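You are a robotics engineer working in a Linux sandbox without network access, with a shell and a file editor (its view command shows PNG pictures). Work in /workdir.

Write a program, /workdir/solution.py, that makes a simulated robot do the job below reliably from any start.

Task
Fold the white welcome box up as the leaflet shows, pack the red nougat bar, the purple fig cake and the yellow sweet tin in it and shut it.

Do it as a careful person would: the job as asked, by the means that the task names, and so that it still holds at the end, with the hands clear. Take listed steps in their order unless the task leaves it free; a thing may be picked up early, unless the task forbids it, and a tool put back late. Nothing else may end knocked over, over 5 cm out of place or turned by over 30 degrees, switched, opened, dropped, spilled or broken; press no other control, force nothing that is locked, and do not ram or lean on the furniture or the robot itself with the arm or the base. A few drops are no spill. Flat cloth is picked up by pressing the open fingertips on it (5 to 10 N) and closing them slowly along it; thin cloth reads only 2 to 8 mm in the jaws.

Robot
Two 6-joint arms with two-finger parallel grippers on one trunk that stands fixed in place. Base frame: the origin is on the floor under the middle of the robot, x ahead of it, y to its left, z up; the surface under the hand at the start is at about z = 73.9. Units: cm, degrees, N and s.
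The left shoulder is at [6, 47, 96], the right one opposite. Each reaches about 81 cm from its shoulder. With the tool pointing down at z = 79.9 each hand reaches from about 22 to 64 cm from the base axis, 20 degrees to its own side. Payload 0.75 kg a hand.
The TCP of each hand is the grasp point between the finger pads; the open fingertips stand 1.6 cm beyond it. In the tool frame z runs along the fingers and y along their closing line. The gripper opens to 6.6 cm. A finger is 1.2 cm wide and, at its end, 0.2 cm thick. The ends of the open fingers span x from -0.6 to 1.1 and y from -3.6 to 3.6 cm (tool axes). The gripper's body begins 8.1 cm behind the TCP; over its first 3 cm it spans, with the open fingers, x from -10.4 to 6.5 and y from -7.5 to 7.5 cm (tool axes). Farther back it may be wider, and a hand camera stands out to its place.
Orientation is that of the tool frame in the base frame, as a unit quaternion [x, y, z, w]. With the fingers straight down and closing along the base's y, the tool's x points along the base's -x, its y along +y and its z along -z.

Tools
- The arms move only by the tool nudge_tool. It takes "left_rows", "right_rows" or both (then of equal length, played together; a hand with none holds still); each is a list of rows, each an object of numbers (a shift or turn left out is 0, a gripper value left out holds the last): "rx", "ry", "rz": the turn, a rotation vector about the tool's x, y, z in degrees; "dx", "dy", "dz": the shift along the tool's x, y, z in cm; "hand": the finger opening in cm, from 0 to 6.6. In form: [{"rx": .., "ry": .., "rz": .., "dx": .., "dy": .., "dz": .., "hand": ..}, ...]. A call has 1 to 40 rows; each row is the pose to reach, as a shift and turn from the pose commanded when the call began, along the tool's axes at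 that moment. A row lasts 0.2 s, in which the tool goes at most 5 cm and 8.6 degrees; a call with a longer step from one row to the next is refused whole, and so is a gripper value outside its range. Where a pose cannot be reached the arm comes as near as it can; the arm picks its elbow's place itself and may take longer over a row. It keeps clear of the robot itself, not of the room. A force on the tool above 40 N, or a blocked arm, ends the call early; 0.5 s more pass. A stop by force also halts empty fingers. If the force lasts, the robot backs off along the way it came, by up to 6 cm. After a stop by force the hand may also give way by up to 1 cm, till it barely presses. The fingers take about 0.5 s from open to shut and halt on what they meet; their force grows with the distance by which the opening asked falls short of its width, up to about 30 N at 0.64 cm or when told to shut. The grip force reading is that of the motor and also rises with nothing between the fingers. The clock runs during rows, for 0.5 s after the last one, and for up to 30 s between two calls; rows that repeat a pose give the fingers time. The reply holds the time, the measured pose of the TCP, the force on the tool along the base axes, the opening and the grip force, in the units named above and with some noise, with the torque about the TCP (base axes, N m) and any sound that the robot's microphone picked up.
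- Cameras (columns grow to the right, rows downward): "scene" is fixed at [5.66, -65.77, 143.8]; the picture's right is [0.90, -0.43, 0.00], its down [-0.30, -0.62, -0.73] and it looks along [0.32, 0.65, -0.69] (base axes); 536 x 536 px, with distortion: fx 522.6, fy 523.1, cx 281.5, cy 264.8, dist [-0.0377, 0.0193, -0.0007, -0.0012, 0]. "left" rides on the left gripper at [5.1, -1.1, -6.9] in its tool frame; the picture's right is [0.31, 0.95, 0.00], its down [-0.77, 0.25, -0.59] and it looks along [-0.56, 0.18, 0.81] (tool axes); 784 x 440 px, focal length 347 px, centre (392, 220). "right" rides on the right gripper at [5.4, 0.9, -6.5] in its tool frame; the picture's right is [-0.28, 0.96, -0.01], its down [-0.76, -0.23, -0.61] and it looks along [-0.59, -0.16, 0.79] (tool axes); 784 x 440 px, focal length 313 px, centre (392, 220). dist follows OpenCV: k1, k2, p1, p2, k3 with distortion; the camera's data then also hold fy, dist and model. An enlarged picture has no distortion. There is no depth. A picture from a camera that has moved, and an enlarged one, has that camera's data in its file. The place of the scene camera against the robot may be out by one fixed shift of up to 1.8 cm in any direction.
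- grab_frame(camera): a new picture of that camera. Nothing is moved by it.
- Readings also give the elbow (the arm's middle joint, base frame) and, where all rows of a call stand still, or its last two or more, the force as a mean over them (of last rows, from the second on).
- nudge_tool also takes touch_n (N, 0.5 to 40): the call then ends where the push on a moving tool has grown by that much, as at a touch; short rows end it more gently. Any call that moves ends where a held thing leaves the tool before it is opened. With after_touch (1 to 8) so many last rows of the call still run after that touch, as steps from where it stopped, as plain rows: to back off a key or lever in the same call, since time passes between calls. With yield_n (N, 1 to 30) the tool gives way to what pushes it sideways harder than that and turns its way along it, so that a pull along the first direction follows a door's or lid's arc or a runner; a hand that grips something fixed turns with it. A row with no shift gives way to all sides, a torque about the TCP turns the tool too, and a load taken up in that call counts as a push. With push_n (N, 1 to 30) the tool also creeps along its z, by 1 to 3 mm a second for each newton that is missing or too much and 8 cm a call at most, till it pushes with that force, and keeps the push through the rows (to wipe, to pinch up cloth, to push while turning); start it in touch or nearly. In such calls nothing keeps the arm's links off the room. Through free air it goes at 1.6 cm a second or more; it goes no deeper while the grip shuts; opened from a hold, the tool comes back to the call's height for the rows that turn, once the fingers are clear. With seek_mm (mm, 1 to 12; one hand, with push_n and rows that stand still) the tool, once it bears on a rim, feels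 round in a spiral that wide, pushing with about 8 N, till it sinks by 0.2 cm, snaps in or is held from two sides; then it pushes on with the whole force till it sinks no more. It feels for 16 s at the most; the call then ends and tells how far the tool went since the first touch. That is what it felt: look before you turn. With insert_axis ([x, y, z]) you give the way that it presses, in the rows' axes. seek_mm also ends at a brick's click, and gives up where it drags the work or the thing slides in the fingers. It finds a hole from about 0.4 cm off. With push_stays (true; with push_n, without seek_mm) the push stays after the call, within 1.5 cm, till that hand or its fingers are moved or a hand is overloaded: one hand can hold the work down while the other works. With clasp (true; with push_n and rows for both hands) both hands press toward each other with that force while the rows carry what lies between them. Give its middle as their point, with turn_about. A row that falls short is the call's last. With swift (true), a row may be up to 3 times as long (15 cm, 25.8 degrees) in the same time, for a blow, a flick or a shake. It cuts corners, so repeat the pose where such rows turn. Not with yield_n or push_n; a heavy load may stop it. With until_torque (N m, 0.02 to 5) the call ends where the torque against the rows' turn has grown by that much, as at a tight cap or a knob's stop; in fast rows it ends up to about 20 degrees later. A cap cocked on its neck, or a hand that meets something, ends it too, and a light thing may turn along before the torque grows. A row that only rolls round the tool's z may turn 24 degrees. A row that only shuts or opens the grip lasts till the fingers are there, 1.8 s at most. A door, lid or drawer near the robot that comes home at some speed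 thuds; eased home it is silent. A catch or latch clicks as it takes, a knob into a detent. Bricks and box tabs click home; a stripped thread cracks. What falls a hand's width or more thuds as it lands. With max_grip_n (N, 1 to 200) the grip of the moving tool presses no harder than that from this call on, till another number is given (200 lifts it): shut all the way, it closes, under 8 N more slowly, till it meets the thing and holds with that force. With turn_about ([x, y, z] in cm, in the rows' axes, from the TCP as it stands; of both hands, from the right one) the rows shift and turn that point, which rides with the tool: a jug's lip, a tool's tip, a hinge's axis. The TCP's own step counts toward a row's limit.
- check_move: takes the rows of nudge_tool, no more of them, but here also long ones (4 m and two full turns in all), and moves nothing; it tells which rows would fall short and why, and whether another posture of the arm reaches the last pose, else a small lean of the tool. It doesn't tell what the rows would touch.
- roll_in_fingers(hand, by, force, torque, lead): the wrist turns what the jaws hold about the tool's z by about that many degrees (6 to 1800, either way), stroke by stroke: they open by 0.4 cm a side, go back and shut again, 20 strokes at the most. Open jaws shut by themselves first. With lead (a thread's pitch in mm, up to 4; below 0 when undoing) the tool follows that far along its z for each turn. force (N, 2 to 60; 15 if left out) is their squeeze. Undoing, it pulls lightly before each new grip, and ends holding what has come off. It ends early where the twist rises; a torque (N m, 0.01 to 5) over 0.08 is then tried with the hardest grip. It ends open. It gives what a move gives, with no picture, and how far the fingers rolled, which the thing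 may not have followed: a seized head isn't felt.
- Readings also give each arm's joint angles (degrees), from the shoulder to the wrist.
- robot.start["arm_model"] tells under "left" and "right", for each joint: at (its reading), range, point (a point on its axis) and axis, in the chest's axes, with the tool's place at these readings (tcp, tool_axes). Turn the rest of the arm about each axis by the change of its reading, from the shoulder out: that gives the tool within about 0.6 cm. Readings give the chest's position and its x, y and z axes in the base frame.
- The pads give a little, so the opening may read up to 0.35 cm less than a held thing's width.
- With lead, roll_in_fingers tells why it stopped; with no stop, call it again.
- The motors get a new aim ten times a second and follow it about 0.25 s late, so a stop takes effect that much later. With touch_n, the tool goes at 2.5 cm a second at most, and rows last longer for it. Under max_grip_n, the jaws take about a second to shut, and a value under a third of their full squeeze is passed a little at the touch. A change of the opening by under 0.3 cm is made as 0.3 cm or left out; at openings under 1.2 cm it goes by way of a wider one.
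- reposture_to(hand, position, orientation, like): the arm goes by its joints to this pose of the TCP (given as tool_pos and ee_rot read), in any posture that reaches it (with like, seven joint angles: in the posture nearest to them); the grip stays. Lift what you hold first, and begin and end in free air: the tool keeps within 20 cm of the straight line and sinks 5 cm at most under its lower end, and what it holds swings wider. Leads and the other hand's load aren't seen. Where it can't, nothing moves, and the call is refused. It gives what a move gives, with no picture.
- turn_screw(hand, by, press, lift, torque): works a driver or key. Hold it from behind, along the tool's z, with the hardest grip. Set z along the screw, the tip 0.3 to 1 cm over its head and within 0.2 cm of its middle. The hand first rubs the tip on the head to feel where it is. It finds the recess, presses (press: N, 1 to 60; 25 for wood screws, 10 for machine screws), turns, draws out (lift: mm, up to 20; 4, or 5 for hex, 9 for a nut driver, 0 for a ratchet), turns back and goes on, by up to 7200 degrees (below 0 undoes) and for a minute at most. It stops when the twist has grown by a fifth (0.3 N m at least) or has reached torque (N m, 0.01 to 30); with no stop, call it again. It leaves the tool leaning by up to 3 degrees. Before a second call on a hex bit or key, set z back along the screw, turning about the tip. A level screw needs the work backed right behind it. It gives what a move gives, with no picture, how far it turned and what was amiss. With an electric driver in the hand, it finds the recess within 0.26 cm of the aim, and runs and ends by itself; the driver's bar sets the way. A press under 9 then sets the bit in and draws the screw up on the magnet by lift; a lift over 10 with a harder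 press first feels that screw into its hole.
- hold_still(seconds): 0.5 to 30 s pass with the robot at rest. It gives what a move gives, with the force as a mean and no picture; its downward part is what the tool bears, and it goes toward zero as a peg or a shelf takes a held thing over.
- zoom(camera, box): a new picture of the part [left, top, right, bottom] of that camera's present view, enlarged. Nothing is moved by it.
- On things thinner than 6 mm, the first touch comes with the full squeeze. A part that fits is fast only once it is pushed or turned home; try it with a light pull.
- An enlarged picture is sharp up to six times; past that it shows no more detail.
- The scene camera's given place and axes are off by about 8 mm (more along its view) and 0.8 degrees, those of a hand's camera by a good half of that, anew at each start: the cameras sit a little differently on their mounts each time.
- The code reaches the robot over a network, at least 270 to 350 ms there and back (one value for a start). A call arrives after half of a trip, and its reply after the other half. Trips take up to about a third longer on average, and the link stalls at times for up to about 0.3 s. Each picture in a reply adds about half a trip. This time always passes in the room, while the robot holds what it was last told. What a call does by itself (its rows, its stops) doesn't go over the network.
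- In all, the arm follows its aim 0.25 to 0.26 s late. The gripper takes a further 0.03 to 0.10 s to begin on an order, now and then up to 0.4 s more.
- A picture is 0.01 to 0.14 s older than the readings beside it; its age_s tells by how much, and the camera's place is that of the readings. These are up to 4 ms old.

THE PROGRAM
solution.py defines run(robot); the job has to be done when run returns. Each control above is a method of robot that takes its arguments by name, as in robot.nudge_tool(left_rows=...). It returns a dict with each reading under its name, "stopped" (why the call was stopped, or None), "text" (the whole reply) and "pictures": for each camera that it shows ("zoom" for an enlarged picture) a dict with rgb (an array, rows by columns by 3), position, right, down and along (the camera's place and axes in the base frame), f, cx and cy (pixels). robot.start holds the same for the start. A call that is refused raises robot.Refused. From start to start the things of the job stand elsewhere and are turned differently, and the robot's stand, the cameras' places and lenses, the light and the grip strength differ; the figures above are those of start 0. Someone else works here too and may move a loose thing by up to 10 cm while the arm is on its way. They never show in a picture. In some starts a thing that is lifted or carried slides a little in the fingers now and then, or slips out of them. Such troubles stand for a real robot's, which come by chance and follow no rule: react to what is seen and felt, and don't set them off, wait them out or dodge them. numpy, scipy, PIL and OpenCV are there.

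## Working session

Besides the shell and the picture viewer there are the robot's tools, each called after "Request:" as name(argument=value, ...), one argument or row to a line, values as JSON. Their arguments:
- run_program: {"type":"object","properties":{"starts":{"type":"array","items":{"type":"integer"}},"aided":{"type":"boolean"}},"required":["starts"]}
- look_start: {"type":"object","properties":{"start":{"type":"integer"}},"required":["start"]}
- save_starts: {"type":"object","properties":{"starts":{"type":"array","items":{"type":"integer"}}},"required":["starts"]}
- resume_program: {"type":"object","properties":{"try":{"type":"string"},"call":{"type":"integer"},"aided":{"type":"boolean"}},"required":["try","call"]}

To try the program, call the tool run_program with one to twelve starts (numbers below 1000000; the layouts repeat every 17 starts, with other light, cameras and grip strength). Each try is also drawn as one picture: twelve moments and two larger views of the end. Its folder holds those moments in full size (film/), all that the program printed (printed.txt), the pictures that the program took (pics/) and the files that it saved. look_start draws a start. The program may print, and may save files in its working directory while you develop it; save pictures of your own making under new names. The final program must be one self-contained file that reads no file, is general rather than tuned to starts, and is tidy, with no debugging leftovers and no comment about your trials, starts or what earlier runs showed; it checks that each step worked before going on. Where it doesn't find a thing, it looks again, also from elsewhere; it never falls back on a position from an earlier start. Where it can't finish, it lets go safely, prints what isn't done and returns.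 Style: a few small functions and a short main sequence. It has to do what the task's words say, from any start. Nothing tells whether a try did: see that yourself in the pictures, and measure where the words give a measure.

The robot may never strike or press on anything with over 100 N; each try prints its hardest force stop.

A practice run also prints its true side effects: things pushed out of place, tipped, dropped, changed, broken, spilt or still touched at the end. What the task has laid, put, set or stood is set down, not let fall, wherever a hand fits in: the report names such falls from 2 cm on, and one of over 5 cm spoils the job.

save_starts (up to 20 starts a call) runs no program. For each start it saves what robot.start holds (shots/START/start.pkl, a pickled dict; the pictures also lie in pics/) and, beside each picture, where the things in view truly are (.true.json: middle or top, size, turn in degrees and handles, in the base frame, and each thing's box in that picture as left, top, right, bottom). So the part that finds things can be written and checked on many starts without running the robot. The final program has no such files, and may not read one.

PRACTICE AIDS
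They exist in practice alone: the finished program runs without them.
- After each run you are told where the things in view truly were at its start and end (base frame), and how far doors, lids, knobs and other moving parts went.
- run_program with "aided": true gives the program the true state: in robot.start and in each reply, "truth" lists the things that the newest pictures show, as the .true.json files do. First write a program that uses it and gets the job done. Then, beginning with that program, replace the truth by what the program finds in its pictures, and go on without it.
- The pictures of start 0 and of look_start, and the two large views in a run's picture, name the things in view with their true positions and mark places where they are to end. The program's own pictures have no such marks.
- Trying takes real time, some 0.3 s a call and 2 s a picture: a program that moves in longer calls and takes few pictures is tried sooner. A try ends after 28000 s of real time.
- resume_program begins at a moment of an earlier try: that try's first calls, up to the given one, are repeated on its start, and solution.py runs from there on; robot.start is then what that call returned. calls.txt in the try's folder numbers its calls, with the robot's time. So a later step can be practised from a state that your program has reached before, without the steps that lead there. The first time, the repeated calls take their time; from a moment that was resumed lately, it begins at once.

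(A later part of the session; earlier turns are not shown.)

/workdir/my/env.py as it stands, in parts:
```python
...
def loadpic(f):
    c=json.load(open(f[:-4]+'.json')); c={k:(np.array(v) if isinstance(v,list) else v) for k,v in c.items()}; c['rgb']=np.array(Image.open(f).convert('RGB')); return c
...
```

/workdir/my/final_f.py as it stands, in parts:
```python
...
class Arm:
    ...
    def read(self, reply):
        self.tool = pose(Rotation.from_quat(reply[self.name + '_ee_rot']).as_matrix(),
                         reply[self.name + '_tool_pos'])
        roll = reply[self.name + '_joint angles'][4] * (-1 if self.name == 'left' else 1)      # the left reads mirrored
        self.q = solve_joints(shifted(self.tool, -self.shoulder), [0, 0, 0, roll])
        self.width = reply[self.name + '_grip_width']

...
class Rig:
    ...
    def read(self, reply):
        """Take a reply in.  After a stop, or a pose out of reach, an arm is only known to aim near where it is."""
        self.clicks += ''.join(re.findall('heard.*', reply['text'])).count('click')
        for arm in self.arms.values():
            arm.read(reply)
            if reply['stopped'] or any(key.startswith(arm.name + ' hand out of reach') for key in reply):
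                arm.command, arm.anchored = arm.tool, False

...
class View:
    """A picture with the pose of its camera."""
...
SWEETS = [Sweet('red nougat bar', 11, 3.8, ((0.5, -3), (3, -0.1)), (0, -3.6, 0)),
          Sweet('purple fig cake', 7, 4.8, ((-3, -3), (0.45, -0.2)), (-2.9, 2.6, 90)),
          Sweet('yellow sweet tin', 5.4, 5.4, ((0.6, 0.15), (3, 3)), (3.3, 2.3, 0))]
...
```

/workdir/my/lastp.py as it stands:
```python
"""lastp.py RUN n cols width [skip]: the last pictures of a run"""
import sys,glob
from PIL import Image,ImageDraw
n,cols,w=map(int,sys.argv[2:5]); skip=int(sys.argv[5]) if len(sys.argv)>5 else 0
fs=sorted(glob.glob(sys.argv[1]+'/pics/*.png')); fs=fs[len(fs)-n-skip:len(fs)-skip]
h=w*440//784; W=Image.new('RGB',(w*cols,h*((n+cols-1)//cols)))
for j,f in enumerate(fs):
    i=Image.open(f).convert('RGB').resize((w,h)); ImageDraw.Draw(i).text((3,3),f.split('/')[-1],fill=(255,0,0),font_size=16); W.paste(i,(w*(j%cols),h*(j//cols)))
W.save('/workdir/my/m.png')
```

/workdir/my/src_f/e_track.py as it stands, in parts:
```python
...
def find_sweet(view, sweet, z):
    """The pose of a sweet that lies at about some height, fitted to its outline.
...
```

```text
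truly, parts that move: white welcome box inner wall turns from 90 (shut) to 0 (open) degrees: -0 at the start, -0 to 105.8 on the way, 91.6 at the end; white welcome box left front ear turns from 90 (shut) to 0 (open) degrees: -0 at the start, -9.3 to 161 on the way, 89.6 at the end; white welcome box wall top turns from 90 (shut) to 0 (open) degrees: -0 at the start, -0 to 97.4 on the way, 87.5 at the end; white welcome box front wall turns from 90 (shut) to 0 (open) degrees: -0 at the start, -0.2 to 90.6 on the way, 89.4 at the end; white welcome box right side turns from 90 (shut) to 0 (open) degrees: -0 at the start, -0 to 141.1 on the way, 89.6 at the end; white welcome box right front ear turns from 90 (shut) to 0 (open) degrees: -0 at the start, -13.7 to 160.6 on the way, 89.6 at the end; white welcome box right back ear turns from 90 (shut) to 0 (open) degrees: 0 at the start, -15.5 to 159.9 on the way, 89.5 at the end; white welcome box left side turns from 90 (shut) to 0 (open) degrees: -0 at the start, -0.2 to 139.3 on the way, 89.6 at the end
The box is folded, packed and shut.

start 617: the program ran to its end; ended at 1781 s after 666 calls; force stops 0; side effects: none; picture: runs/097_start617/film.png
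truly, at the start (base frame, cm): white welcome box middle [44.4, -16.1, 73.2], turned -173.0 degrees; red nougat bar middle [28.2, 9.2, 74.0], turned -108.0 degrees; white welcome box inside top [44.4, -16.3, 73.3], turned -173.0 degrees; purple fig cake middle [44.3, 10.0, 74.0], turned 17.0 degrees; yellow sweet tin middle [34.8, 9.1, 74.0], turned -111.0 degrees; white welcome box right side middle [33.8, -17.5, 73.2], turned to -0.0 degrees (shut 90.0, open 0.0); white welcome box right back ear middle [35.2, -28.6, 73.2], turned to 0.0 degrees (shut 90.0, open 0.0); white welcome box back wall middle [45.8, -27.3, 73.2], turned to -0.0 degrees (shut 90.0, open 0.0); white welcome box right front ear middle [32.4, -6.3, 73.2], turned to -0.0 degrees (shut 90.0, open 0.0); white welcome box front wall middle [43.0, -5.0, 73.2], turned to -0.0 degrees (shut 90.0, open 0.0); white welcome box wall top middle [42.7, -2.1, 73.2], turned to -0.0 degrees (shut 90.0, open 0.0); white welcome box left side middle [55.0, -14.8, 73.2], turned to -0.0 degrees (shut 90.0, open 0.0); white welcome box right lid wing middle [37.5, -39.4, 73.2], turned to 0.0 degrees (shut 90.0, open 0.0); white welcome box left back ear middle [56.4, -25.9, 73.2], turned to 0.0 degrees (shut 90.0, open 0.0); white welcome box lid middle [47.1, -37.9, 73.2], turned to 0.0 degrees (shut 90.0, open 0.0); white welcome box inner wall middle [42.3, 0.7, 73.2], turned to -0.0 degrees (shut 90.0, open 0.0)
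truly, at the end (base frame, cm): white welcome box middle [36.5, 2.1, 73.2], turned -178.0 degrees; white welcome box wall top middle [36.3, 10.4, 78.3], turned to 87.6 degrees (shut 90.0, open 0.0); white welcome box front wall middle [36.3, 10.7, 75.7], turned to 89.4 degrees (shut 90.0, open 0.0); white welcome box inner wall middle [36.3, 10.0, 75.8], turned to 91.6 degrees (shut 90.0, open 0.0); white welcome box lid middle [36.5, 1.4, 77.9], turned to 94.6 degrees (shut 90.0, open 0.0); white welcome box right side middle [28.3, 1.8, 75.7], turned to 89.6 degrees (shut 90.0, open 0.0); white welcome box right lid wing middle [29.0, 1.4, 75.9], turned to 94.5 degrees (shut 90.0, open 0.0); white welcome box left lid wing middle [44.0, 1.8, 75.9], turned to 96.6 degrees (shut 90.0, open 0.0); white welcome box left side middle [44.7, 2.3, 75.7], turned to 89.7 degrees (shut 90.0, open 0.0); tennis ball middle [57.0, 15.3, 76.7], turned 20.0 degrees; blue trinket dish middle [57.0, 15.3, 74.0], turned -160.0 degrees; white welcome box back wall middle [36.8, -6.7, 75.7], turned to 87.7 degrees (shut 90.0, open 0.0); box leaflet middle [74.0, -15.5, 86.3], turned -93.0 degrees
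truly, parts that move: white welcome box right side turns from 90 (shut) to 0 (open) degrees: -0 at the start, -0 to 138.8 on the way, 89.6 at the end; white welcome box right back ear turns from 90 (shut) to 0 (open) degrees: 0 at the start, -9.9 to 157.6 on the way, 89.5 at the end; white welcome box back wall turns from 90 (shut) to 0 (open) degrees: -0 at the start, -10.4 to 90.5 on the way, 87.7 at the end; white welcome box right front ear turns from 90 (shut) to 0 (open) degrees: -0 at the start, -8.5 to 161.9 on the way, 89.6 at the end; white welcome box front wall turns from 90 (shut) to 0 (open) degrees: -0 at the start, -0 to 90.6 on the way, 89.4 at the end; white welcome box wall top turns from 90 (shut) to 0 (open) degrees: -0 at the start, -0 to 97.7 on the way, 87.6 at the end; white welcome box left side turns from 90 (shut) to 0 (open) degrees: -0 at the start, -0 to 137.8 on the way, 89.7 at the end; white welcome box right lid wing turns from 90 (shut) to 0 (open) degrees: 0 at the start, 0 to 172 on the way, 94.5 at the end
The box is folded, packed and shut.

start 618: the program ran to its end; ended at 1820 s after 674 calls; force stops 0; side effects: none; picture: runs/097_start618/film.png
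truly, at the start (base frame, cm): white welcome box middle [37.4, -17.9, 74.8], turned 167.0 degrees; red nougat bar middle [49.4, 13.0, 75.6], turned 81.0 degrees; white welcome box inside top [37.4, -18.1, 75.0], turned 167.0 degrees; purple fig cake middle [39.2, 16.9, 75.7], turned -20.0 degrees; yellow sweet tin middle [25.1, 7.4, 75.7], turned 32.0 degrees; white welcome box inner wall middle [41.2, -1.4, 74.8], turned to -0.0 degrees (shut 90.0, open 0.0); white welcome box right front ear middle [29.5, -4.5, 74.8], turned to -0.0 degrees (shut 90.0, open 0.0); white welcome box right side middle [27.0, -15.5, 74.8], turned to -0.0 degrees (shut 90.0, open 0.0); white welcome box wall top middle [40.6, -4.2, 74.8], turned to -0.0 degrees (shut 90.0, open 0.0); white welcome box front wall middle [39.9, -7.0, 74.8], turned to -0.0 degrees (shut 90.0, open 0.0); white welcome box right back ear middle [24.4, -26.4, 74.8], turned to 0.0 degrees (shut 90.0, open 0.0); white welcome box back wall middle [34.9, -28.9, 74.8], turned to -0.0 degrees (shut 90.0, open 0.0); white welcome box left side middle [47.8, -20.4, 74.8], turned to -0.0 degrees (shut 90.0, open 0.0); white welcome box left front ear middle [50.4, -9.4, 74.8], turned to -0.0 degrees (shut 90.0, open 0.0); tennis ball middle [61.4, 15.6, 78.4], turned 97.0 degrees; white welcome box left back ear middle [45.3, -31.2, 74.8], turned to 0.0 degrees (shut 90.0, open 0.0)
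truly, at the end (base frame, cm): white welcome box wall top middle [35.8, 10.2, 80.0], turned to 87.1 degrees (shut 90.0, open 0.0); white welcome box front wall middle [35.8, 10.5, 77.4], turned to 89.4 degrees (shut 90.0, open 0.0); white welcome box inner wall middle [35.8, 9.8, 77.5], turned to 92.1 degrees (shut 90.0, open 0.0); white welcome box lid middle [36.1, 1.2, 79.6], turned to 94.6 degrees (shut 90.0, open 0.0); white welcome box right side middle [27.9, 1.6, 77.4], turned to 89.6 degrees (shut 90.0, open 0.0); white welcome box right lid wing middle [28.5, 1.2, 77.6], turned to 94.9 degrees (shut 90.0, open 0.0); white welcome box left lid wing middle [43.5, 1.6, 77.6], turned to 96.1 degrees (shut 90.0, open 0.0); white welcome box left side middle [44.2, 2.1, 77.4], turned to 89.6 degrees (shut 90.0, open 0.0); white welcome box back wall middle [36.3, -6.9, 77.4], turned to 87.7 degrees (shut 90.0, open 0.0); tennis ball middle [61.4, 15.6, 78.4], turned 97.0 degrees; blue trinket dish middle [61.4, 15.6, 75.7], turned -83.0 degrees; box leaflet middle [66.3, -13.3, 88.0], turned -86.0 degrees
truly, parts that move: white welcome box inner wall turns from 90 (shut) to 0 (open) degrees: -0 at the start, -0 to 106 on the way, 92.1 at the end; white welcome box right front ear turns from 90 (shut) to 0 (open) degrees: -0 at the start, -16.1 to 158.7 on the way, 89.6 at the end; white welcome box right side turns from 90 (shut) to 0 (open) degrees: -0 at the start, -0 to 142.3 on the way, 89.6 at the end; white welcome box wall top turns from 90 (shut) to 0 (open) degrees: -0 at the start, -0.1 to 97.1 on the way, 87.1 at the end; white welcome box front wall turns from 90 (shut) to 0 (open) degrees: -0 at the start, -0 to 90.6 on the way, 89.4 at the end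; white welcome box right back ear turns from 90 (shut) to 0 (open) degrees: 0 at the start, -18.1 to 157.3 on the way, 89.5 at the end; white welcome box back wall turns from 90 (shut) to 0 (open) degrees: -0 at the start, -9 to 90.5 on the way, 87.7 at the end; white welcome box left side turns from 90 (shut) to 0 (open) degrees: -0 at the start, -0.2 to 139.3 on the way, 89.6 at the end
The box is folded, packed and shut.

start 619: the program ran to its end; ended at 1561 s after 584 calls; force stops 1, the hardest at 40 N; side effects: none; picture: runs/097_start619/film.png
truly, at the start (base frame, cm): white welcome box middle [39.9, -21.7, 73.6], turned -158.0 degrees; red nougat bar middle [31.8, 19.9, 74.4], turned -54.0 degrees; white welcome box inside top [40.0, -21.9, 73.7], turned -158.0 degrees; purple fig cake middle [51.7, 19.6, 74.4], turned 109.0 degrees; yellow sweet tin middle [47.3, 7.5, 74.4], turned 78.0 degrees; white welcome box front wall middle [35.8, -11.3, 73.6], turned to -0.0 degrees (shut 90.0, open 0.0); white welcome box wall top middle [34.7, -8.6, 73.6], turned to -0.0 degrees (shut 90.0, open 0.0); white welcome box right side middle [30.0, -25.7, 73.6], turned to 0.0 degrees (shut 90.0, open 0.0); white welcome box left side middle [49.9, -17.8, 73.6], turned to -0.0 degrees (shut 90.0, open 0.0); white welcome box inner wall middle [33.7, -5.9, 73.6], turned to -0.0 degrees (shut 90.0, open 0.0); white welcome box right front ear middle [25.8, -15.2, 73.6], turned to -0.0 degrees (shut 90.0, open 0.0); white welcome box left front ear middle [45.7, -7.3, 73.6], turned to -0.0 degrees (shut 90.0, open 0.0); white welcome box back wall middle [44.1, -32.1, 73.6], turned to -0.0 degrees (shut 90.0, open 0.0); white welcome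 box right back ear middle [34.1, -36.0, 73.6], turned to 0.0 degrees (shut 90.0, open 0.0); white welcome box left back ear middle [54.0, -28.2, 73.6], turned to 0.0 degrees (shut 90.0, open 0.0); white welcome box lid middle [48.0, -42.1, 73.6], turned to 0.0 degrees (shut 90.0, open 0.0)
truly, at the end (base frame, cm): white welcome box middle [38.9, -16.6, 73.6], turned -179.0 degrees; red nougat bar middle [39.0, -5.3, 78.9], turned 2.0 degrees; white welcome box inside top [38.9, -16.7, 73.7], turned -179.0 degrees; purple fig cake middle [51.7, 19.6, 74.4], turned 109.0 degrees; yellow sweet tin middle [38.3, 37.7, 74.4], turned 106.0 degrees; white welcome box lid flap middle [39.2, -44.1, 86.3], turned to 52.2 degrees (shut 90.0, open 0.0); white welcome box right lid wing middle [31.5, -36.1, 82.1], turned to 95.0 degrees (shut 90.0, open 0.0); white welcome box lid middle [39.1, -36.7, 80.2], turned to -0.9 degrees (shut 90.0, open 0.0); white welcome box left lid wing middle [46.5, -36.0, 82.1], turned to 97.3 degrees (shut 90.0, open 0.0); white welcome box right back ear middle [33.7, -25.1, 76.1], turned to 86.5 degrees (shut 90.0, open 0.0); white welcome box back wall middle [39.0, -27.4, 74.9], turned to 30.4 degrees (shut 90.0, open 0.0); white welcome box left back ear middle [44.3, -25.0, 76.2], turned to 85.7 degrees (shut 90.0, open 0.0); white welcome box right side middle [30.7, -16.7, 76.1], turned to 90.8 degrees (shut 90.0, open 0.0); white welcome box left side middle [47.0, -16.5, 76.1], turned to 89.3 degrees (shut 90.0, open 0.0); white welcome box wall top middle [38.8, -8.2, 78.7], turned to 86.2 degrees (shut 90.0, open 0.0); white welcome box inner wall middle [38.8, -8.6, 76.2], turned to 93.0 degrees (shut 90.0, open 0.0)
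truly, parts that move: white welcome box front wall turns from 90 (shut) to 0 (open) degrees: -0 at the start, -0.3 to 90.6 on the way, 89.4 at the end; white welcome box wall top turns from 90 (shut) to 0 (open) degrees: -0 at the start, -0.1 to 97 on the way, 86.2 at the end; white welcome box right side turns from 90 (shut) to 0 (open) degrees: 0 at the start, -0.1 to 142.8 on the way, 90.8 at the end; white welcome box left side turns from 90 (shut) to 0 (open) degrees: -0 at the start, -0.3 to 141.6 on the way, 89.3 at the end; white welcome box inner wall turns from 90 (shut) to 0 (open) degrees: -0 at the start, -0 to 107.1 on the way, 93 at the end; white welcome box right front ear turns from 90 (shut) to 0 (open) degrees: -0 at the start, -17.2 to 158 on the way, 89.6 at the end; white welcome box left front ear turns from 90 (shut) to 0 (open) degrees: -0 at the start, -14.2 to 167.8 on the way, 89.6 at the end; white welcome box back wall turns from 90 (shut) to 0 (open) degrees: -0 at the start, -8.2 to 90.5 on the way, 30.4 at the end
Stopped, as the left arm cannot reach a pose. Not done: pack the sweets, shut the lid

start 620: the program ran to its end; ended at 1683 s after 639 calls; force stops 2, the hardest at 40 N; side effects: none; picture: runs/097_start620/film.png
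truly, at the start (base frame, cm): white welcome box middle [42.2, -15.2, 74.0], turned 146.0 degrees; red nougat bar middle [35.0, 7.5, 74.8], turned 68.0 degrees; white welcome box inside top [42.1, -15.3, 74.1], turned 146.0 degrees; purple fig cake middle [44.7, 17.9, 74.8], turned 172.0 degrees; yellow sweet tin middle [44.7, 10.7, 74.8], turned -64.0 degrees; white welcome box back wall middle [35.9, -24.5, 74.0], turned to -0.0 degrees (shut 90.0, open 0.0); white welcome box left back ear middle [44.7, -30.5, 74.0], turned to 0.0 degrees (shut 90.0, open 0.0); white welcome box right back ear middle [27.1, -18.4, 74.0], turned to 0.0 degrees (shut 90.0, open 0.0); white welcome box left side middle [51.1, -21.3, 74.0], turned to -0.0 degrees (shut 90.0, open 0.0); white welcome box right side middle [33.4, -9.1, 74.0], turned to 0.0 degrees (shut 90.0, open 0.0); white welcome box lid middle [29.8, -33.3, 74.0], turned to 0.0 degrees (shut 90.0, open 0.0); white welcome box left lid wing middle [37.6, -39.0, 74.0], turned to 0.0 degrees (shut 90.0, open 0.0); white welcome box right lid wing middle [21.7, -28.1, 74.0], turned to 0.0 degrees (shut 90.0, open 0.0); white welcome box front wall middle [48.6, -5.9, 74.0], turned to -0.0 degrees (shut 90.0, open 0.0); white welcome box left front ear middle [57.4, -12.0, 74.0], turned to -0.0 degrees (shut 90.0, open 0.0); white welcome box right front ear middle [39.7, 0.1, 74.0], turned to -0.0 degrees (shut 90.0, open 0.0)
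truly, at the end (base frame, cm): white welcome box middle [35.5, -3.8, 74.0], turned -180.0 degrees; red nougat bar middle [34.2, 34.8, 74.8], turned 90.0 degrees; white welcome box inside top [35.5, -4.0, 74.1], turned -180.0 degrees; purple fig cake middle [42.5, 31.7, 74.8], turned -179.0 degrees; yellow sweet tin middle [41.7, 39.3, 74.8], turned -30.0 degrees; white welcome box wall top middle [35.5, 4.5, 79.1], turned to 83.5 degrees (shut 90.0, open 0.0); white welcome box lid flap middle [35.7, -35.7, 75.1], turned to 30.9 degrees (shut 90.0, open 0.0); white welcome box right front ear middle [30.2, 4.5, 76.6], turned to 89.6 degrees (shut 90.0, open 0.0); white welcome box front wall middle [35.5, 4.9, 76.5], turned to 89.5 degrees (shut 90.0, open 0.0); white welcome box inner wall middle [35.5, 4.2, 76.6], turned to 95.7 degrees (shut 90.0, open 0.0); white welcome box left front ear middle [40.8, 4.6, 76.6], turned to 89.6 degrees (shut 90.0, open 0.0); white welcome box left lid wing middle [44.0, -26.0, 75.8], turned to 70.4 degrees (shut 90.0, open 0.0); white welcome box lid middle [35.7, -25.7, 74.0], turned to 0.0 degrees (shut 90.0, open 0.0); white welcome box right lid wing middle [26.0, -26.1, 74.0], turned to 1.1 degrees (shut 90.0, open 0.0); white welcome box right side middle [27.4, -3.9, 76.5], turned to 89.0 degrees (shut 90.0, open 0.0); white welcome box left side middle [43.7, -3.8, 76.5], turned to 89.2 degrees (shut 90.0, open 0.0)
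truly, parts that move: white welcome box back wall turns from 90 (shut) to 0 (open) degrees: -0 at the start, -10.2 to 7.5 on the way, -0 at the end; white welcome box left back ear turns from 90 (shut) to 0 (open) degrees: 0 at the start, -10.4 to 160.1 on the way, 85.6 at the end; white welcome box right back ear turns from 90 (shut) to 0 (open) degrees: 0 at the start, 0 to 162.2 on the way, 86.5 at the end; white welcome box left side turns from 90 (shut) to 0 (open) degrees: -0 at the start, -0.2 to 140.7 on the way, 89.2 at the end; white welcome box right side turns from 90 (shut) to 0 (open) degrees: 0 at the start, 0 to 120.4 on the way, 89 at the end; white welcome box lid turns from 90 (shut) to 0 (open) degrees: 0 at the start, -6 to 0.4 on the way, 0 at the end; white welcome box left lid wing turns from 90 (shut) to 0 (open) degrees: 0 at the start, 0 to 131.3 on the way, 70.4 at the end; white welcome box right lid wing turns from 90 (shut) to 0 (open) degrees: 0 at the start, 0 to 1.3 on the way, 1.1 at the end
Stopped, as the wings and the flap are not all folded in. Not done: fold the wings and the flap in, raise the back wall and the lid, pack the sweets, shut the lid

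start 621: the program ran to its end; ended at 1721 s after 661 calls; force stops 0; side effects: none; picture: runs/097_start621/film.png
truly, at the start (base frame, cm): white welcome box middle [38.2, -10.7, 74.5], turned -153.0 degrees; red nougat bar middle [28.1, 28.4, 75.3], turned -92.0 degrees; white welcome box inside top [38.3, -10.8, 74.7], turned -153.0 degrees; purple fig cake middle [33.6, 17.0, 75.4], turned -64.0 degrees; yellow sweet tin middle [55.9, 16.6, 75.4], turned 165.0 degrees; white welcome box front wall middle [33.0, -0.7, 74.5], turned to -0.0 degrees (shut 90.0, open 0.0); white welcome box wall top middle [31.7, 1.8, 74.5], turned to -0.0 degrees (shut 90.0, open 0.0); white welcome box inner wall middle [30.4, 4.4, 74.5], turned to -0.0 degrees (shut 90.0, open 0.0); white welcome box right front ear middle [23.5, -5.6, 74.5], turned to -0.0 degrees (shut 90.0, open 0.0); white welcome box left front ear middle [42.5, 4.2, 74.5], turned to -0.0 degrees (shut 90.0, open 0.0); white welcome box right side middle [28.7, -15.6, 74.5], turned to -0.0 degrees (shut 90.0, open 0.0); white welcome box left side middle [47.7, -5.7, 74.5], turned to -0.0 degrees (shut 90.0, open 0.0); white welcome box back wall middle [43.4, -20.6, 74.5], turned to -0.0 degrees (shut 90.0, open 0.0); tennis ball middle [53.4, 31.9, 78.1], turned 104.0 degrees; white welcome box right back ear middle [33.9, -25.5, 74.5], turned to 0.0 degrees (shut 90.0, open 0.0); white welcome box left back ear middle [52.8, -15.6, 74.5], turned to 0.0 degrees (shut 90.0, open 0.0)
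truly, at the end (base frame, cm): white welcome box wall top middle [36.4, 10.7, 79.7], turned to 85.1 degrees (shut 90.0, open 0.0); white welcome box front wall middle [36.4, 11.0, 77.1], turned to 89.5 degrees (shut 90.0, open 0.0); white welcome box inner wall middle [36.5, 10.3, 77.2], turned to 94.0 degrees (shut 90.0, open 0.0); white welcome box lid middle [36.7, 1.7, 79.3], turned to 94.6 degrees (shut 90.0, open 0.0); white welcome box right side middle [28.5, 2.1, 77.1], turned to 89.6 degrees (shut 90.0, open 0.0); white welcome box right lid wing middle [29.2, 1.7, 77.3], turned to 95.1 degrees (shut 90.0, open 0.0); white welcome box left lid wing middle [44.2, 2.1, 77.3], turned to 96.4 degrees (shut 90.0, open 0.0); white welcome box left side middle [44.9, 2.6, 77.1], turned to 89.7 degrees (shut 90.0, open 0.0); blue trinket dish middle [53.4, 31.9, 75.4], turned -76.0 degrees; white welcome box back wall middle [37.0, -6.4, 77.1], turned to 87.7 degrees (shut 90.0, open 0.0)
truly, parts that move: white welcome box front wall turns from 90 (shut) to 0 (open) degrees: -0 at the start, -0.3 to 90.6 on the way, 89.5 at the end; white welcome box wall top turns from 90 (shut) to 0 (open) degrees: -0 at the start, -0.1 to 97 on the way, 85.1 at the end; white welcome box inner wall turns from 90 (shut) to 0 (open) degrees: -0 at the start, -0 to 106.1 on the way, 94 at the end; white welcome box right front ear turns from 90 (shut) to 0 (open) degrees: -0 at the start, -10.4 to 161.5 on the way, 89.6 at the end; white welcome box left front ear turns from 90 (shut) to 0 (open) degrees: -0 at the start, -8.2 to 161.1 on the way, 89.6 at the end; white welcome box right side turns from 90 (shut) to 0 (open) degrees: -0 at the start, -0 to 139.2 on the way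, 89.6 at the end; white welcome box left side turns from 90 (shut) to 0 (open) degrees: -0 at the start, -0 to 138.7 on the way, 89.7 at the end; white welcome box back wall turns from 90 (shut) to 0 (open) degrees: -0 at the start, -9.5 to 90.5 on the way, 87.7 at the end
The box is folded, packed and shut.

start 622: the program ran to its end; ended at 1851 s after 691 calls; force stops 0; side effects: none; picture: runs/097_start622/film.png
truly, at the start (base frame, cm): white welcome box middle [30.9, -18.3, 73.9], turned 141.0 degrees; red nougat bar middle [50.1, 22.8, 74.7], turned 39.0 degrees; white welcome box inside top [30.8, -18.4, 74.0], turned 141.0 degrees; purple fig cake middle [43.3, 8.1, 74.7], turned 11.0 degrees; yellow sweet tin middle [48.7, -1.2, 74.7], turned 70.0 degrees; white welcome box left side middle [39.2, -25.0, 73.9], turned to -0.0 degrees (shut 90.0, open 0.0); white welcome box left front ear middle [46.3, -16.3, 73.9], turned to -0.0 degrees (shut 90.0, open 0.0); box leaflet middle [54.4, -41.0, 87.0], turned -139.0 degrees; white welcome box left back ear middle [32.2, -33.7, 73.9], turned to 0.0 degrees (shut 90.0, open 0.0); white welcome box front wall middle [38.0, -9.6, 73.9], turned to -0.0 degrees (shut 90.0, open 0.0); white welcome box wall top middle [39.8, -7.3, 73.9], turned to -0.0 degrees (shut 90.0, open 0.0); white welcome box inner wall middle [41.6, -5.1, 73.9], turned to -0.0 degrees (shut 90.0, open 0.0); white welcome box back wall middle [23.8, -27.0, 73.9], turned to -0.0 degrees (shut 90.0, open 0.0); white welcome box right front ear middle [29.7, -2.8, 73.9], turned to -0.0 degrees (shut 90.0, open 0.0); white welcome box right side middle [22.6, -11.5, 73.9], turned to -0.0 degrees (shut 90.0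, open 0.0); white welcome box left lid wing middle [24.4, -41.7, 73.9], turned to 0.0 degrees (shut 90.0, open 0.0)
truly, at the end (base frame, cm): white welcome box middle [36.3, 2.2, 73.9], turned -179.0 degrees; white welcome box wall top middle [36.2, 10.5, 79.0], turned to 85.3 degrees (shut 90.0, open 0.0); white welcome box front wall middle [36.2, 10.8, 76.5], turned to 89.5 degrees (shut 90.0, open 0.0); white welcome box inner wall middle [36.2, 10.1, 76.5], turned to 93.9 degrees (shut 90.0, open 0.0); white welcome box lid middle [36.3, 1.5, 78.7], turned to 94.6 degrees (shut 90.0, open 0.0); white welcome box right side middle [28.1, 2.0, 76.5], turned to 89.6 degrees (shut 90.0, open 0.0); white welcome box right lid wing middle [28.7, 1.6, 76.7], turned to 93.3 degrees (shut 90.0, open 0.0); box leaflet middle [57.7, -43.8, 87.0], turned -131.0 degrees; white welcome box left lid wing middle [43.8, 1.8, 76.7], turned to 97.4 degrees (shut 90.0, open 0.0); white welcome box left side middle [44.5, 2.3, 76.5], turned to 89.7 degrees (shut 90.0, open 0.0); white welcome box right back ear middle [31.1, -6.3, 76.5], turned to 89.5 degrees (shut 90.0, open 0.0); white welcome box back wall middle [36.5, -6.6, 76.5], turned to 87.7 degrees (shut 90.0, open 0.0); tennis ball middle [70.3, 8.7, 77.4], turned 7.0 degrees; blue trinket dish middle [70.3, 8.7, 74.7], turned -173.0 degrees
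truly, parts that move: white welcome box left side turns from 90 (shut) to 0 (open) degrees: -0 at the start, -2.2 to 139.4 on the way, 89.7 at the end; white welcome box left front ear turns from 90 (shut) to 0 (open) degrees: -0 at the start, -6.9 to 162.2 on the way, 89.6 at the end; white welcome box left back ear turns from 90 (shut) to 0 (open) degrees: 0 at the start, -7.5 to 160.3 on the way, 89.5 at the end; white welcome box front wall turns from 90 (shut) to 0 (open) degrees: -0 at the start, -0 to 90.6 on the way, 89.5 at the end; white welcome box wall top turns from 90 (shut) to 0 (open) degrees: -0 at the start, -0 to 97.8 on the way, 85.3 at the end; white welcome box inner wall turns from 90 (shut) to 0 (open) degrees: -0 at the start, -0 to 109.2 on the way, 93.9 at the end; white welcome box back wall turns from 90 (shut) to 0 (open) degrees: -0 at the start, -9.4 to 90.5 on the way, 87.7 at the end; white welcome box right front ear turns from 90 (shut) to 0 (open) degrees: -0 at the start, -8.1 to 156.7 on the way, 89.6 at the end
The box is folded, packed and shut.
```

```bash
cd /workdir; tail -32 runs/097_start619/calls.txt | cut -c1-220; ls runs/097_start619/pics | tail -24 | grep png | tr '\n' ' '; python3 my/lastp.py runs/097_start619 9 3 500
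```

```text
553 1489.7 s nudge_tool
554 1493.1 s nudge_tool
555 1496.1 s nudge_tool
556 1498.3 s nudge_tool
557 1498.6 s grab_frame
558 1499.1 s grab_frame
559 1503.5 s nudge_tool
560 1503.8 s grab_frame
561 1508.5 s nudge_tool
562 1508.8 s grab_frame
563 1512.6 s nudge_tool
564 1512.9 s grab_frame
565 1516.0 s nudge_tool
566 1516.3 s grab_frame
567 1519.0 s nudge_tool
568 1519.3 s grab_frame
569 1521.6 s nudge_tool
570 1521.9 s grab_frame
571 1523.8 s nudge_tool
572 1524.1 s grab_frame
573 1528.4 s nudge_tool
574 1532.2 s nudge_tool
575 1536.9 s nudge_tool
576 1541.7 s nudge_tool
577 1542.7 s reposture_to
578 1544.5 s nudge_tool
579 1547.2 s nudge_tool
580 1551.1 s nudge_tool
581 1552.8 s nudge_tool
582 1553.1 s grab_frame
583 1558.2 s nudge_tool
584 1561.2 s nudge_tool
598_left.png 599_right.png 619_left.png 620_right.png 622_left.png 624_left.png 626_left.png 628_left.png 630_left.png 632_left.png 634_left.png 645_left.png 
```

View /workdir/my/m.png

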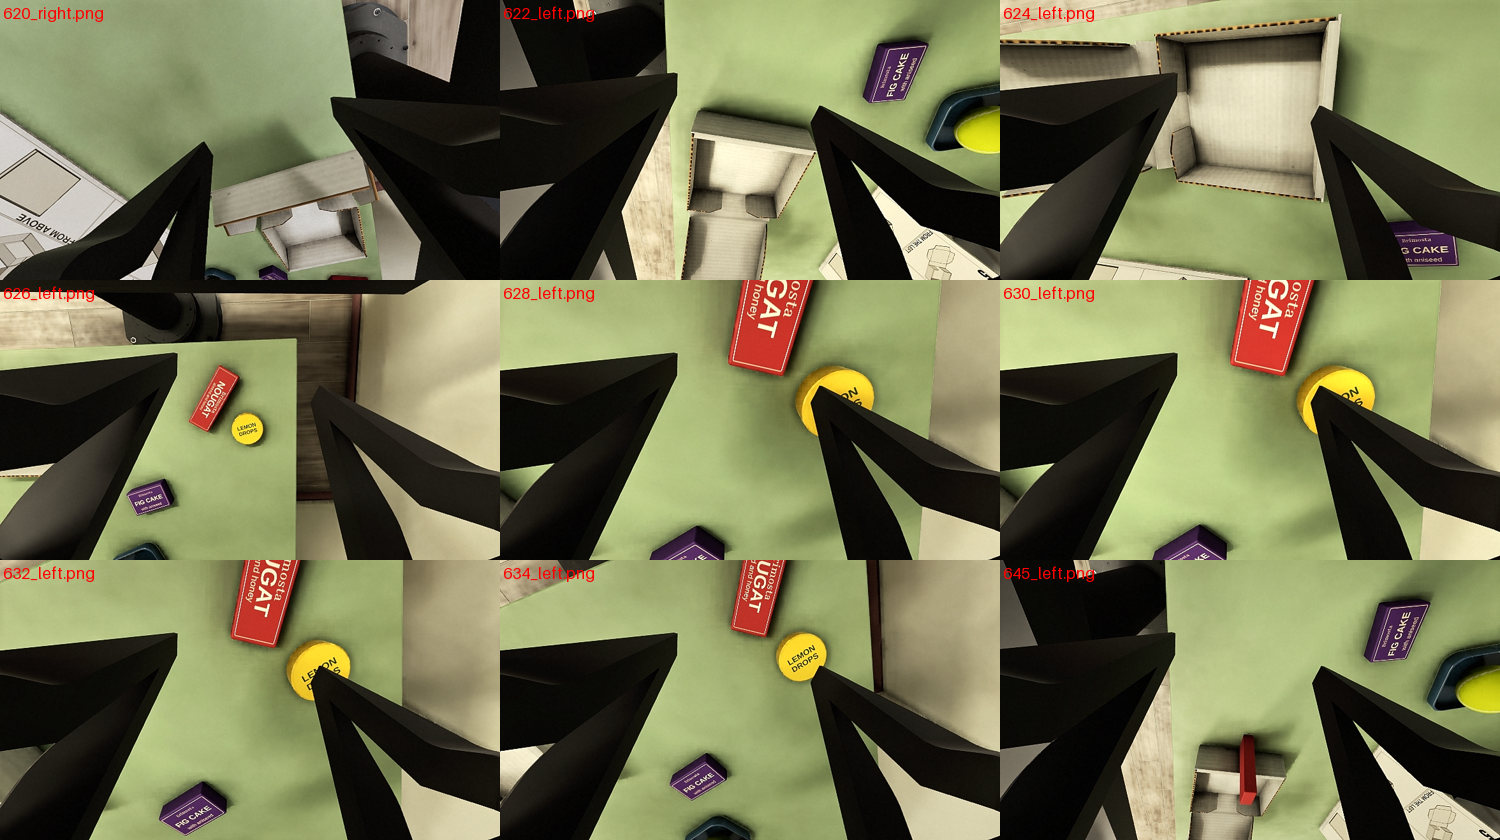

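View /workdir/runs/097_start619/film.png

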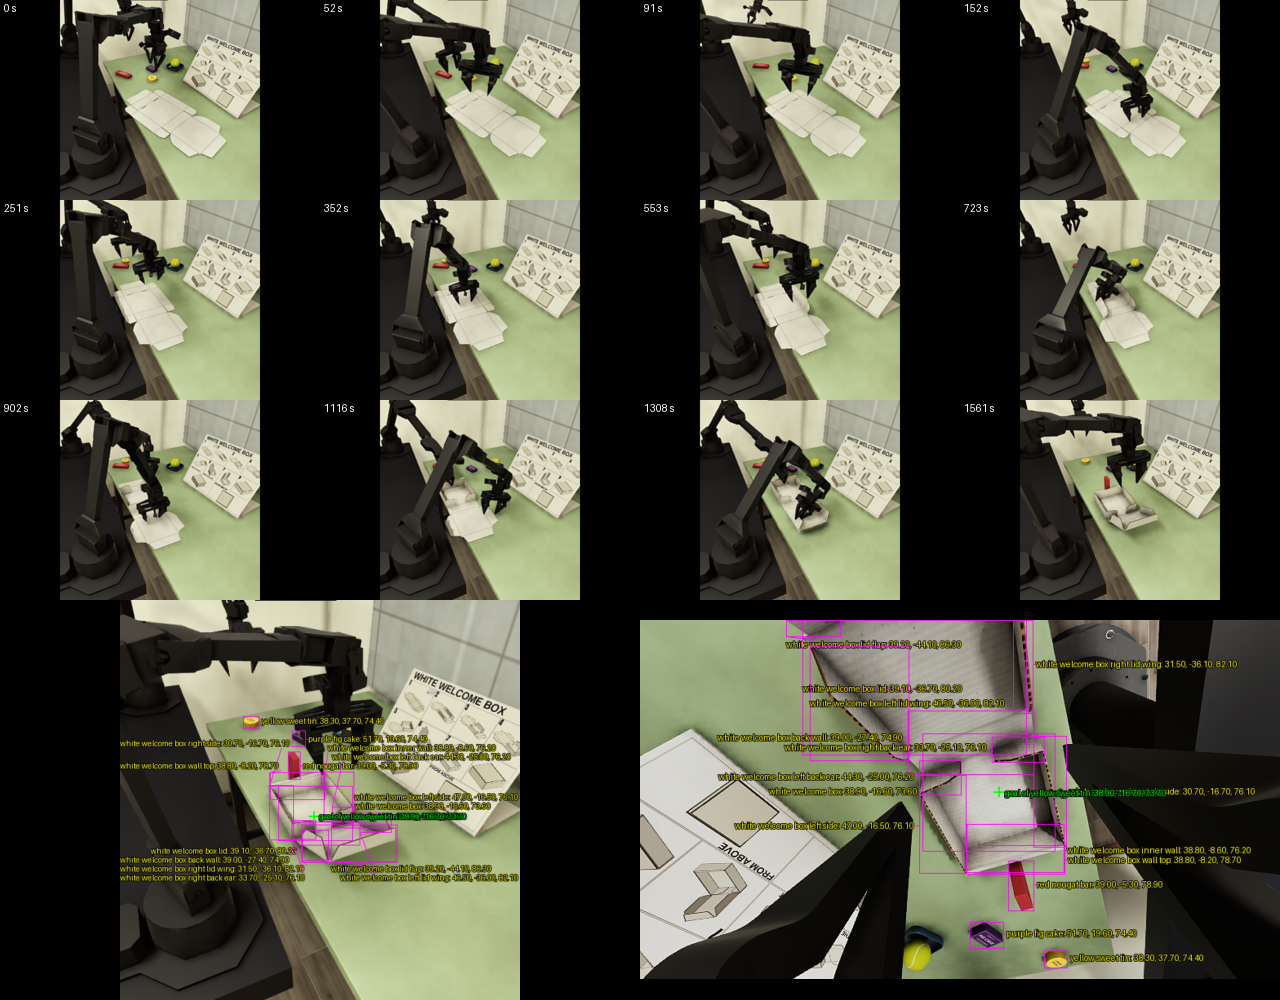

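```bash
cd /workdir && sed -n '/^class View/,/^def /p' src/d_see.py | head -50; sed -n '/^def find_sweet/,/^def bare/p' src/d_see.py; cat my/sv2.py
```

```text
class View:
    """A picture with the pose of its camera."""

    def __init__(self, picture, T):
        self.T, self.f, self.centre = T, picture['f'], np.array([picture['cx'], picture['cy']])
        self.rgb = cv2.GaussianBlur(np.float32(picture['rgb']), (0, 0), 0.7)
        self.rgb *= max(125 / (1 + np.percentile(self.rgb.max(2), 80)), 1)      # a dark picture is brightened
        self.size = np.array(self.rgb.shape[1::-1])
        r, g, b = np.moveaxis(np.log(self.rgb + 25), 2, 0)
        self.green = g - (r + b) / 2
        self.tint = np.dstack([r - b, self.green])
        self.white = (r + b) / 2 - np.clip(self.green, -0.15, 0.3)
        black = np.uint8((self.rgb.max(2) < 60) & (abs(self.green + 0.03) < 0.12))
        self.robot = cv2.dilate(cv2.morphologyEx(black, cv2.MORPH_OPEN, np.ones((15, 15))), np.ones((7, 7))) > 0

    def project(self, points, T=None):
        d = apply(inv(self.T if T is None else T), points)
        return self.centre + self.f * d[..., :2] / np.maximum(d[..., 2:], 1e-3)

    def on_plane(self, pixels, z):
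        rays = np.c_[(pixels - self.centre) / self.f, np.ones(len(pixels))] @ self.T[:3, :3].T
        return self.T[:3, 3] + rays * ((z - self.T[2, 3]) / np.minimum(rays[:, 2:], -0.05))

    def shows(self, pixels):
        """Whether pixels lie in the picture and off the robot's own black parts."""
        inside = (abs(pixels - self.size / 2) < self.size / 2 - 3).all(-1)
        u, v = np.moveaxis(np.where(inside[..., None], pixels, 0).astype(int), -1, 0)
        return inside & ~self.robot[v, u]

    def edge_pixels(self, frames, which, T=None):
        """Where edge points lie in the picture, and their outward normals there."""
        at, along, out = (self.project(edge_points(frames, which, 0.05 * d), T)
                          for d in (0, EDGE_TANGENT[which], EDGE_NORMAL[which]))
        normal = (along - at)[:, ::-1] * [1, -1]
        normal /= norm(normal, axis=1)[:, None] + 1e-9
        return at, normal * np.sign(np.sum(normal * (out - at), 1))[:, None]

    def find_edges(self, pixels, normals, reach):
        """How far along each normal the white ends, and how clearly."""
        s = np.arange(-1.5 * reach - 1.5, 1.5 * reach + 1.6, 0.5)
        profile = sample(self.white, pixels[:, None] + normals[:, None] * s[:, None])
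        drop, s = (profile[:, :-4] - profile[:, 4:]) / 2, s[3:-3]
        before, here, after = drop[:, :-2], drop[:, 1:-1], drop[:, 2:]
        peak = (here > before) & (here >= after)
        best = np.arange(len(pixels)), (np.minimum(here, 0.12) * peak * np.exp(-0.5 * (s / reach) ** 2)).argmax(1)
        fine = np.clip((before - after)[best] / ((before - 2 * here + after)[best] - 1e-9), -1, 1) / 4
        return s[best[1]] + fine, np.clip((here[best] - 0.025) / 0.04, 0, 1) * peak[best]

    def edge_maps(self, blur):
        """For 16 directions, how near each pixel is to an edge where the white ends in that direction."""
"""sv2.py RUNDIR START: calibrated left views of an unaided try (first survey only) -> RUNDIR/left.pkl"""
import sys
exec(open('/workdir/my/env.py').read())
DRY=True; d,start=sys.argv[1:3]
S=pickle.load(open(f'shots/{start}/start.pkl','rb'))
files=[f for f in sorted(_g.glob(f'/workdir/{d}/pics/*.png')) if '/000_' not in f]
class R:
    start=S; Refused=KeyError
    def grab_frame(s,camera):
        f=files.pop(0); assert camera in f,(f,camera); return {'pictures':{camera:loadpic(f)}}
def send(rig,rows,options={}):
    for h in rows: a=rig.arms[h]; a.q=a.goal
Rig.send=send; Rig.anchor=lambda *a:None; keep=lambda *a:None; log=lambda *a:None
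rig=Rig(R())
class Done(BaseException): pass
def clear_table(rig,z): raise Done(z)
try: get_ready(rig)
except Done as e: z=e.args[0]
out=[(f,picview(rig,f).T) for f in files if 'left' in f]
pickle.dump((z,out),open(d+'/left.pkl','wb')); print(z,len(out))
```

```bash
cd /workdir && grep -n '^def ' src/d_see.py src/e_track.py | cut -c1-90; sed -n '/^def find_sweet/,/^def [a-eg-z]/p' src/e_track.py src/d_see.py | head -60; sed -n '/^def picview/,+6p' my/env.py
```

```text
src/d_see.py:3:def camera_pose(picture):
src/d_see.py:8:def sample(image, pixels):
src/d_see.py:94:def fit_edges(views, model, x, spread, reaches=(12, 9, 7, 5, 4, 3, 2, 1.5,
src/d_see.py:121:def find_blank(view, z):
src/d_see.py:142:def camera_over_blank(view, box):
src/e_track.py:1:def find_fingertips(view, brightest, arm):
src/e_track.py:18:def family(names):
src/e_track.py:27:def search_place(box, views, loose, shift, turn, blur):
src/e_track.py:43:def choose_folds(box, views, groups, loose):
src/e_track.py:60:def fit_box(box, views, loose):
src/e_track.py:78:def angles(name, low, high):
src/e_track.py:82:def track(box, views, groups, doubtful):
src/e_track.py:103:def hulls_in(mask):
src/e_track.py:110:def coloured_blobs(view, bounds):
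src/e_track.py:127:def find_sweet(view, sweet, z):
src/e_track.py:154:def bare_table(views, z):
def find_sweet(view, sweet, z):
    """The pose of a sweet that lies at about some height, fitted to its outline.

    None unless it shows well, or fairly well where it is expected."""
    def outline(x):
        pixels = view.project(apply(pose(rot(z=x[3]), x[:3]), sweet.corners))
        pixels = pixels[cv2.convexHull(np.float32(pixels), returnPoints=False)[:, 0]]
        return pixels, np.roll(pixels, -1, 0) - pixels

    def misfit(x, rim):
        corners, sides = outline(x)
        normals = sides[:, ::-1] * [1, -1] / norm(sides, axis=1)[:, None]
        return np.r_[np.sum((rim[:, None] - corners) * normals, 2).max(1), (x[2] - z) * 25]

    for hull, rim in coloured_blobs(view, sweet.colour):
        middle, (a, b), turn = cv2.minAreaRect(np.float32(view.on_plane(hull, z + 1.5)[:, :2]))
        fit = least_squares(misfit, [*middle, z, turn + 90 * (b > a)], loss='soft_l1', args=(rim,))
        miss = np.percentile(abs(fit.fun), 85) * norm(fit.x[:3] - view.T[:3, 3]) / view.f
        shown = 2 * len(rim) / norm(outline(fit.x)[1], axis=1).sum()
        log('~  sweet', sweet.name, fit.x - [0, 0, z, 0], round(miss, 2), round(shown, 2))  # DEV
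        T = pose(rot(z=fit.x[3]), fit.x[:3])
        leeway = 1.5 if sweet.at is not None and sweet.distance(T) < 2.2 else 1
        if miss < 0.35 * leeway and shown > 0.6 / leeway and abs(fit.x[2] - z) < 1.2 * leeway:
            return T
    return None


def bare_table(views, z):
def picview(rig,f):
    """a view from a picture file, with a rig's calibration"""
    p=loadpic(f); arm=rig.arms['left' if 'left' in f else 'right']
    arm.q=solve_joints(shifted(camera_pose(p)@inv(arm.mount),-arm.shoulder),np.zeros(6)); return View(p,arm.camera())
```

Request:
save_starts(
  starts=[619,620,605],
)

```text
shots/619: start.pkl, pics/000_scene.true.json, pics/000_right.true.json, pics/000_left.true.json
shots/620: start.pkl, pics/000_scene.true.json, pics/000_right.true.json, pics/000_left.true.json
shots/605: start.pkl, pics/000_scene.true.json, pics/000_right.true.json, pics/000_left.true.json
```

```bash
cd /workdir && sed -n 103,125p src/e_track.py; python3 my/sv2.py runs/097_start619 619; python3 my/sv2.py runs/097_start605 605; cat > my/fs2.py <<'E'
import sys
exec(open('/workdir/my/env.py').read())
np.set_printoptions(precision=1,suppress=True)
z,V=pickle.load(open(sys.argv[1]+'/left.pkl','rb')); s=SWEETS[int(sys.argv[2])]
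for f,T in V[-int(sys.argv[3]):]:
    print(f[-12:],T[:3,3]-[0,0,z],T[:3,2],end=' '); r=find_sweet(View(loadpic(f),T),s,z)
    if r is not None: s.at=r
    else: print('  none')
E
python3 my/fs2.py runs/097_start619 0 6; python3 my/fs2.py runs/097_start605 2 14
```

```text
def hulls_in(mask):
    """The convex hulls of the larger blobs in a mask, largest first."""
    mask = cv2.morphologyEx(cv2.medianBlur(np.uint8(mask), 3), cv2.MORPH_CLOSE, np.ones((7, 7)))
    hulls = [cv2.convexHull(c)[:, 0] for c in cv2.findContours(mask, cv2.RETR_EXTERNAL, cv2.CHAIN_APPROX_SIMPLE)[0]]
    return sorted((h for h in hulls if cv2.contourArea(h) > 300), key=cv2.contourArea, reverse=True)


def coloured_blobs(view, bounds):
    """The hulls of what has some colour, and the points on each where that colour ends sharply, not in glare."""
    seeds, lit = cv2.inRange(view.tint, *bounds) > 0, np.minimum(view.rgb.max(2) / 40, 1)
    for rough in hulls_in(seeds)[:3]:
        away = cv2.distanceTransform(cv2.fillConvexPoly(np.ones(seeds.shape, np.uint8), rough, 0), cv2.DIST_L2, 3)
        inside, around = seeds & (away == 0), (abs(away - 12) < 3) & ~view.robot
        if not (inside.any() and around.any()):
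            continue
        ground = np.median(view.tint[around], 0)
        contrast = np.median(view.tint[inside], 0) - ground
        level = (view.tint - ground) @ contrast / (contrast @ contrast + 1e-6) * lit
        step = cv2.morphologyEx(cv2.medianBlur(level, 5), cv2.MORPH_GRADIENT, np.ones((7, 7)))
        for hull in hulls_in((away < 9) & (level > 0.3))[:1]:
            rim = np.concatenate([np.linspace(a, b, round(norm(b - a) / 2), False) for a, b in zip(hull, np.roll(hull, -1, 0))])
            yield hull, rim[view.shows(rim) & (sample(step, rim[None] + 0.5)[0] > 0.28)] + 0.5

73.24972300691749 45
74.29460335418398 18
626_left.png [30.2 38.1 36.1] [ 0.2  0.  -1. ] ~  sweet red nougat bar [ 33.2  32.1   0.2 149.6] 0.09 0.98
628_left.png [30.4 32.  15.1] [ 0.5 -0.1 -0.9] ~  sweet red nougat bar [ 29.1  35.4   0.1 149.7] 0.01 0.35
  none
630_left.png [30.3 32.  15.3] [ 0.5 -0.1 -0.9] ~  sweet red nougat bar [ 29.1  35.4   0.1 149.7] 0.02 0.35
  none
632_left.png [30.2 31.9 18.6] [ 0.5 -0.1 -0.9] ~  sweet red nougat bar [ 29.1  35.5   0.2 149.6] 0.01 0.43
  none
634_left.png [30.1 31.9 23.7] [ 0.5 -0.1 -0.9] ~  sweet red nougat bar [ 29.1  35.4   0.5 149.8] 0.02 0.48
  none
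645_left.png [31.5 23.8 25.5] [ 0.2 -0.6 -0.8] ~  sweet red nougat bar [ 39.9  -7.7   4.  101.6] 2.1 1.22
  none
057_left.png [30.  37.9 36. ] [ 0.2 -0.  -1. ]   none
059_left.png [29.9 14.9 36. ] [ 0.1 -0.1 -1. ] ~  sweet yellow sweet tin [ 48.8  -1.2   0.  133. ] 0.14 1.04
062_left.png [41.1 21.  33.9] [ 0.4 -0.1 -0.9] ~  sweet yellow sweet tin [ 65.8  10.6   7.7 135.5] 0.24 1.02
  none
064_left.png [39.5  6.1 13.7] [ 0.6  0.2 -0.8] ~  sweet yellow sweet tin [ 49.7  -1.4  -0.4 118.9] 0.12 0.57
074_left.png [30. 38. 36.] [ 0.2 -0.  -1. ]   none
076_left.png [30.  14.9 36. ] [ 0.1 -0.1 -1. ] ~  sweet yellow sweet tin [ 48.8  -1.2   0.  130.9] 0.14 0.98
078_left.png [41. 21. 34.] [ 0.4 -0.1 -0.9] ~  sweet yellow sweet tin [ 65.7  10.6   7.7 157.3] 0.24 1.03
  none
083_left.png [49.9 -0.7 15. ] [-0.3 -0.  -1. ] ~  sweet yellow sweet tin [55.1 -3.6  0.3 77.8] 0.07 0.36
  none
086_left.png [49.8 -0.7 15. ] [-0.3 -0.  -1. ]   none
088_left.png [49.9 -0.7 18.4] [-0.3 -0.  -1. ] ~  sweet yellow sweet tin [57.3 -4.4  0.  86.5] 0.05 0.23
  none
090_left.png [49.9 -0.7 23.8] [-0.3 -0.  -1. ] ~  sweet yellow sweet tin [57.3 -4.4  0.2 87.3] 0.1 0.46
  none
095_left.png [30.  37.9 36. ] [ 0.2  0.  -1. ]   none
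098_left.png [29.9 14.9 35.9] [ 0.1 -0.1 -1. ] ~  sweet yellow sweet tin [ 56.9  -4.2   0.  138.6] 0.17 1.02
100_left.png [41.1 21.1 33.9] [ 0.4 -0.1 -0.9] ~  sweet yellow sweet tin [ 65.8  10.6   7.6 164.8] 0.25 1.03
~  sweet yellow sweet tin [ 57.4  -4.1  -0.  140.7] 0.19 0.51
```

```bash
cd /workdir; tail -75 runs/097_start620/calls.txt | awk '{printf "%s:%.1f%s ", $1, $2-p, substr($4,1,1); p=$2}'; python3 my/lastp.py runs/097_start620 6 3 520
```

```text
565:1497.2n 566:1.9n 567:1.7n 568:0.4g 569:4.4n 570:2.4n 571:2.0n 572:4.6n 573:3.9n 574:2.4n 575:4.0n 576:1.6n 577:4.0n 578:1.7n 579:0.4g 580:0.5g 581:5.3n 582:2.3n 583:3.0n 584:1.3n 585:1.8n 586:1.7n 587:0.4g 588:4.3n 589:2.3n 590:2.2n 591:4.5n 592:3.9n 593:2.2n 594:4.1n 595:1.7n 596:3.9n 597:1.7n 598:0.3g 599:0.6g 600:5.4n 601:2.3n 602:2.5n 603:1.2n 604:1.9n 605:1.8n 606:0.3g 607:4.4n 608:2.5n 609:2.1n 610:4.4n 611:4.0n 612:2.3n 613:3.6n 614:1.7n 615:4.0n 616:1.7n 617:0.4g 618:0.6g 619:5.8n 620:2.3n 621:2.9n 622:1.3n 623:1.8n 624:1.7n 625:0.4g 626:4.4n 627:2.2n 628:2.1n 629:4.5n 630:3.9n 631:2.3n 632:4.0n 633:1.7n 634:3.9n 635:1.7n 636:0.3g 637:0.6g 638:4.6n 639:3.0n 
```

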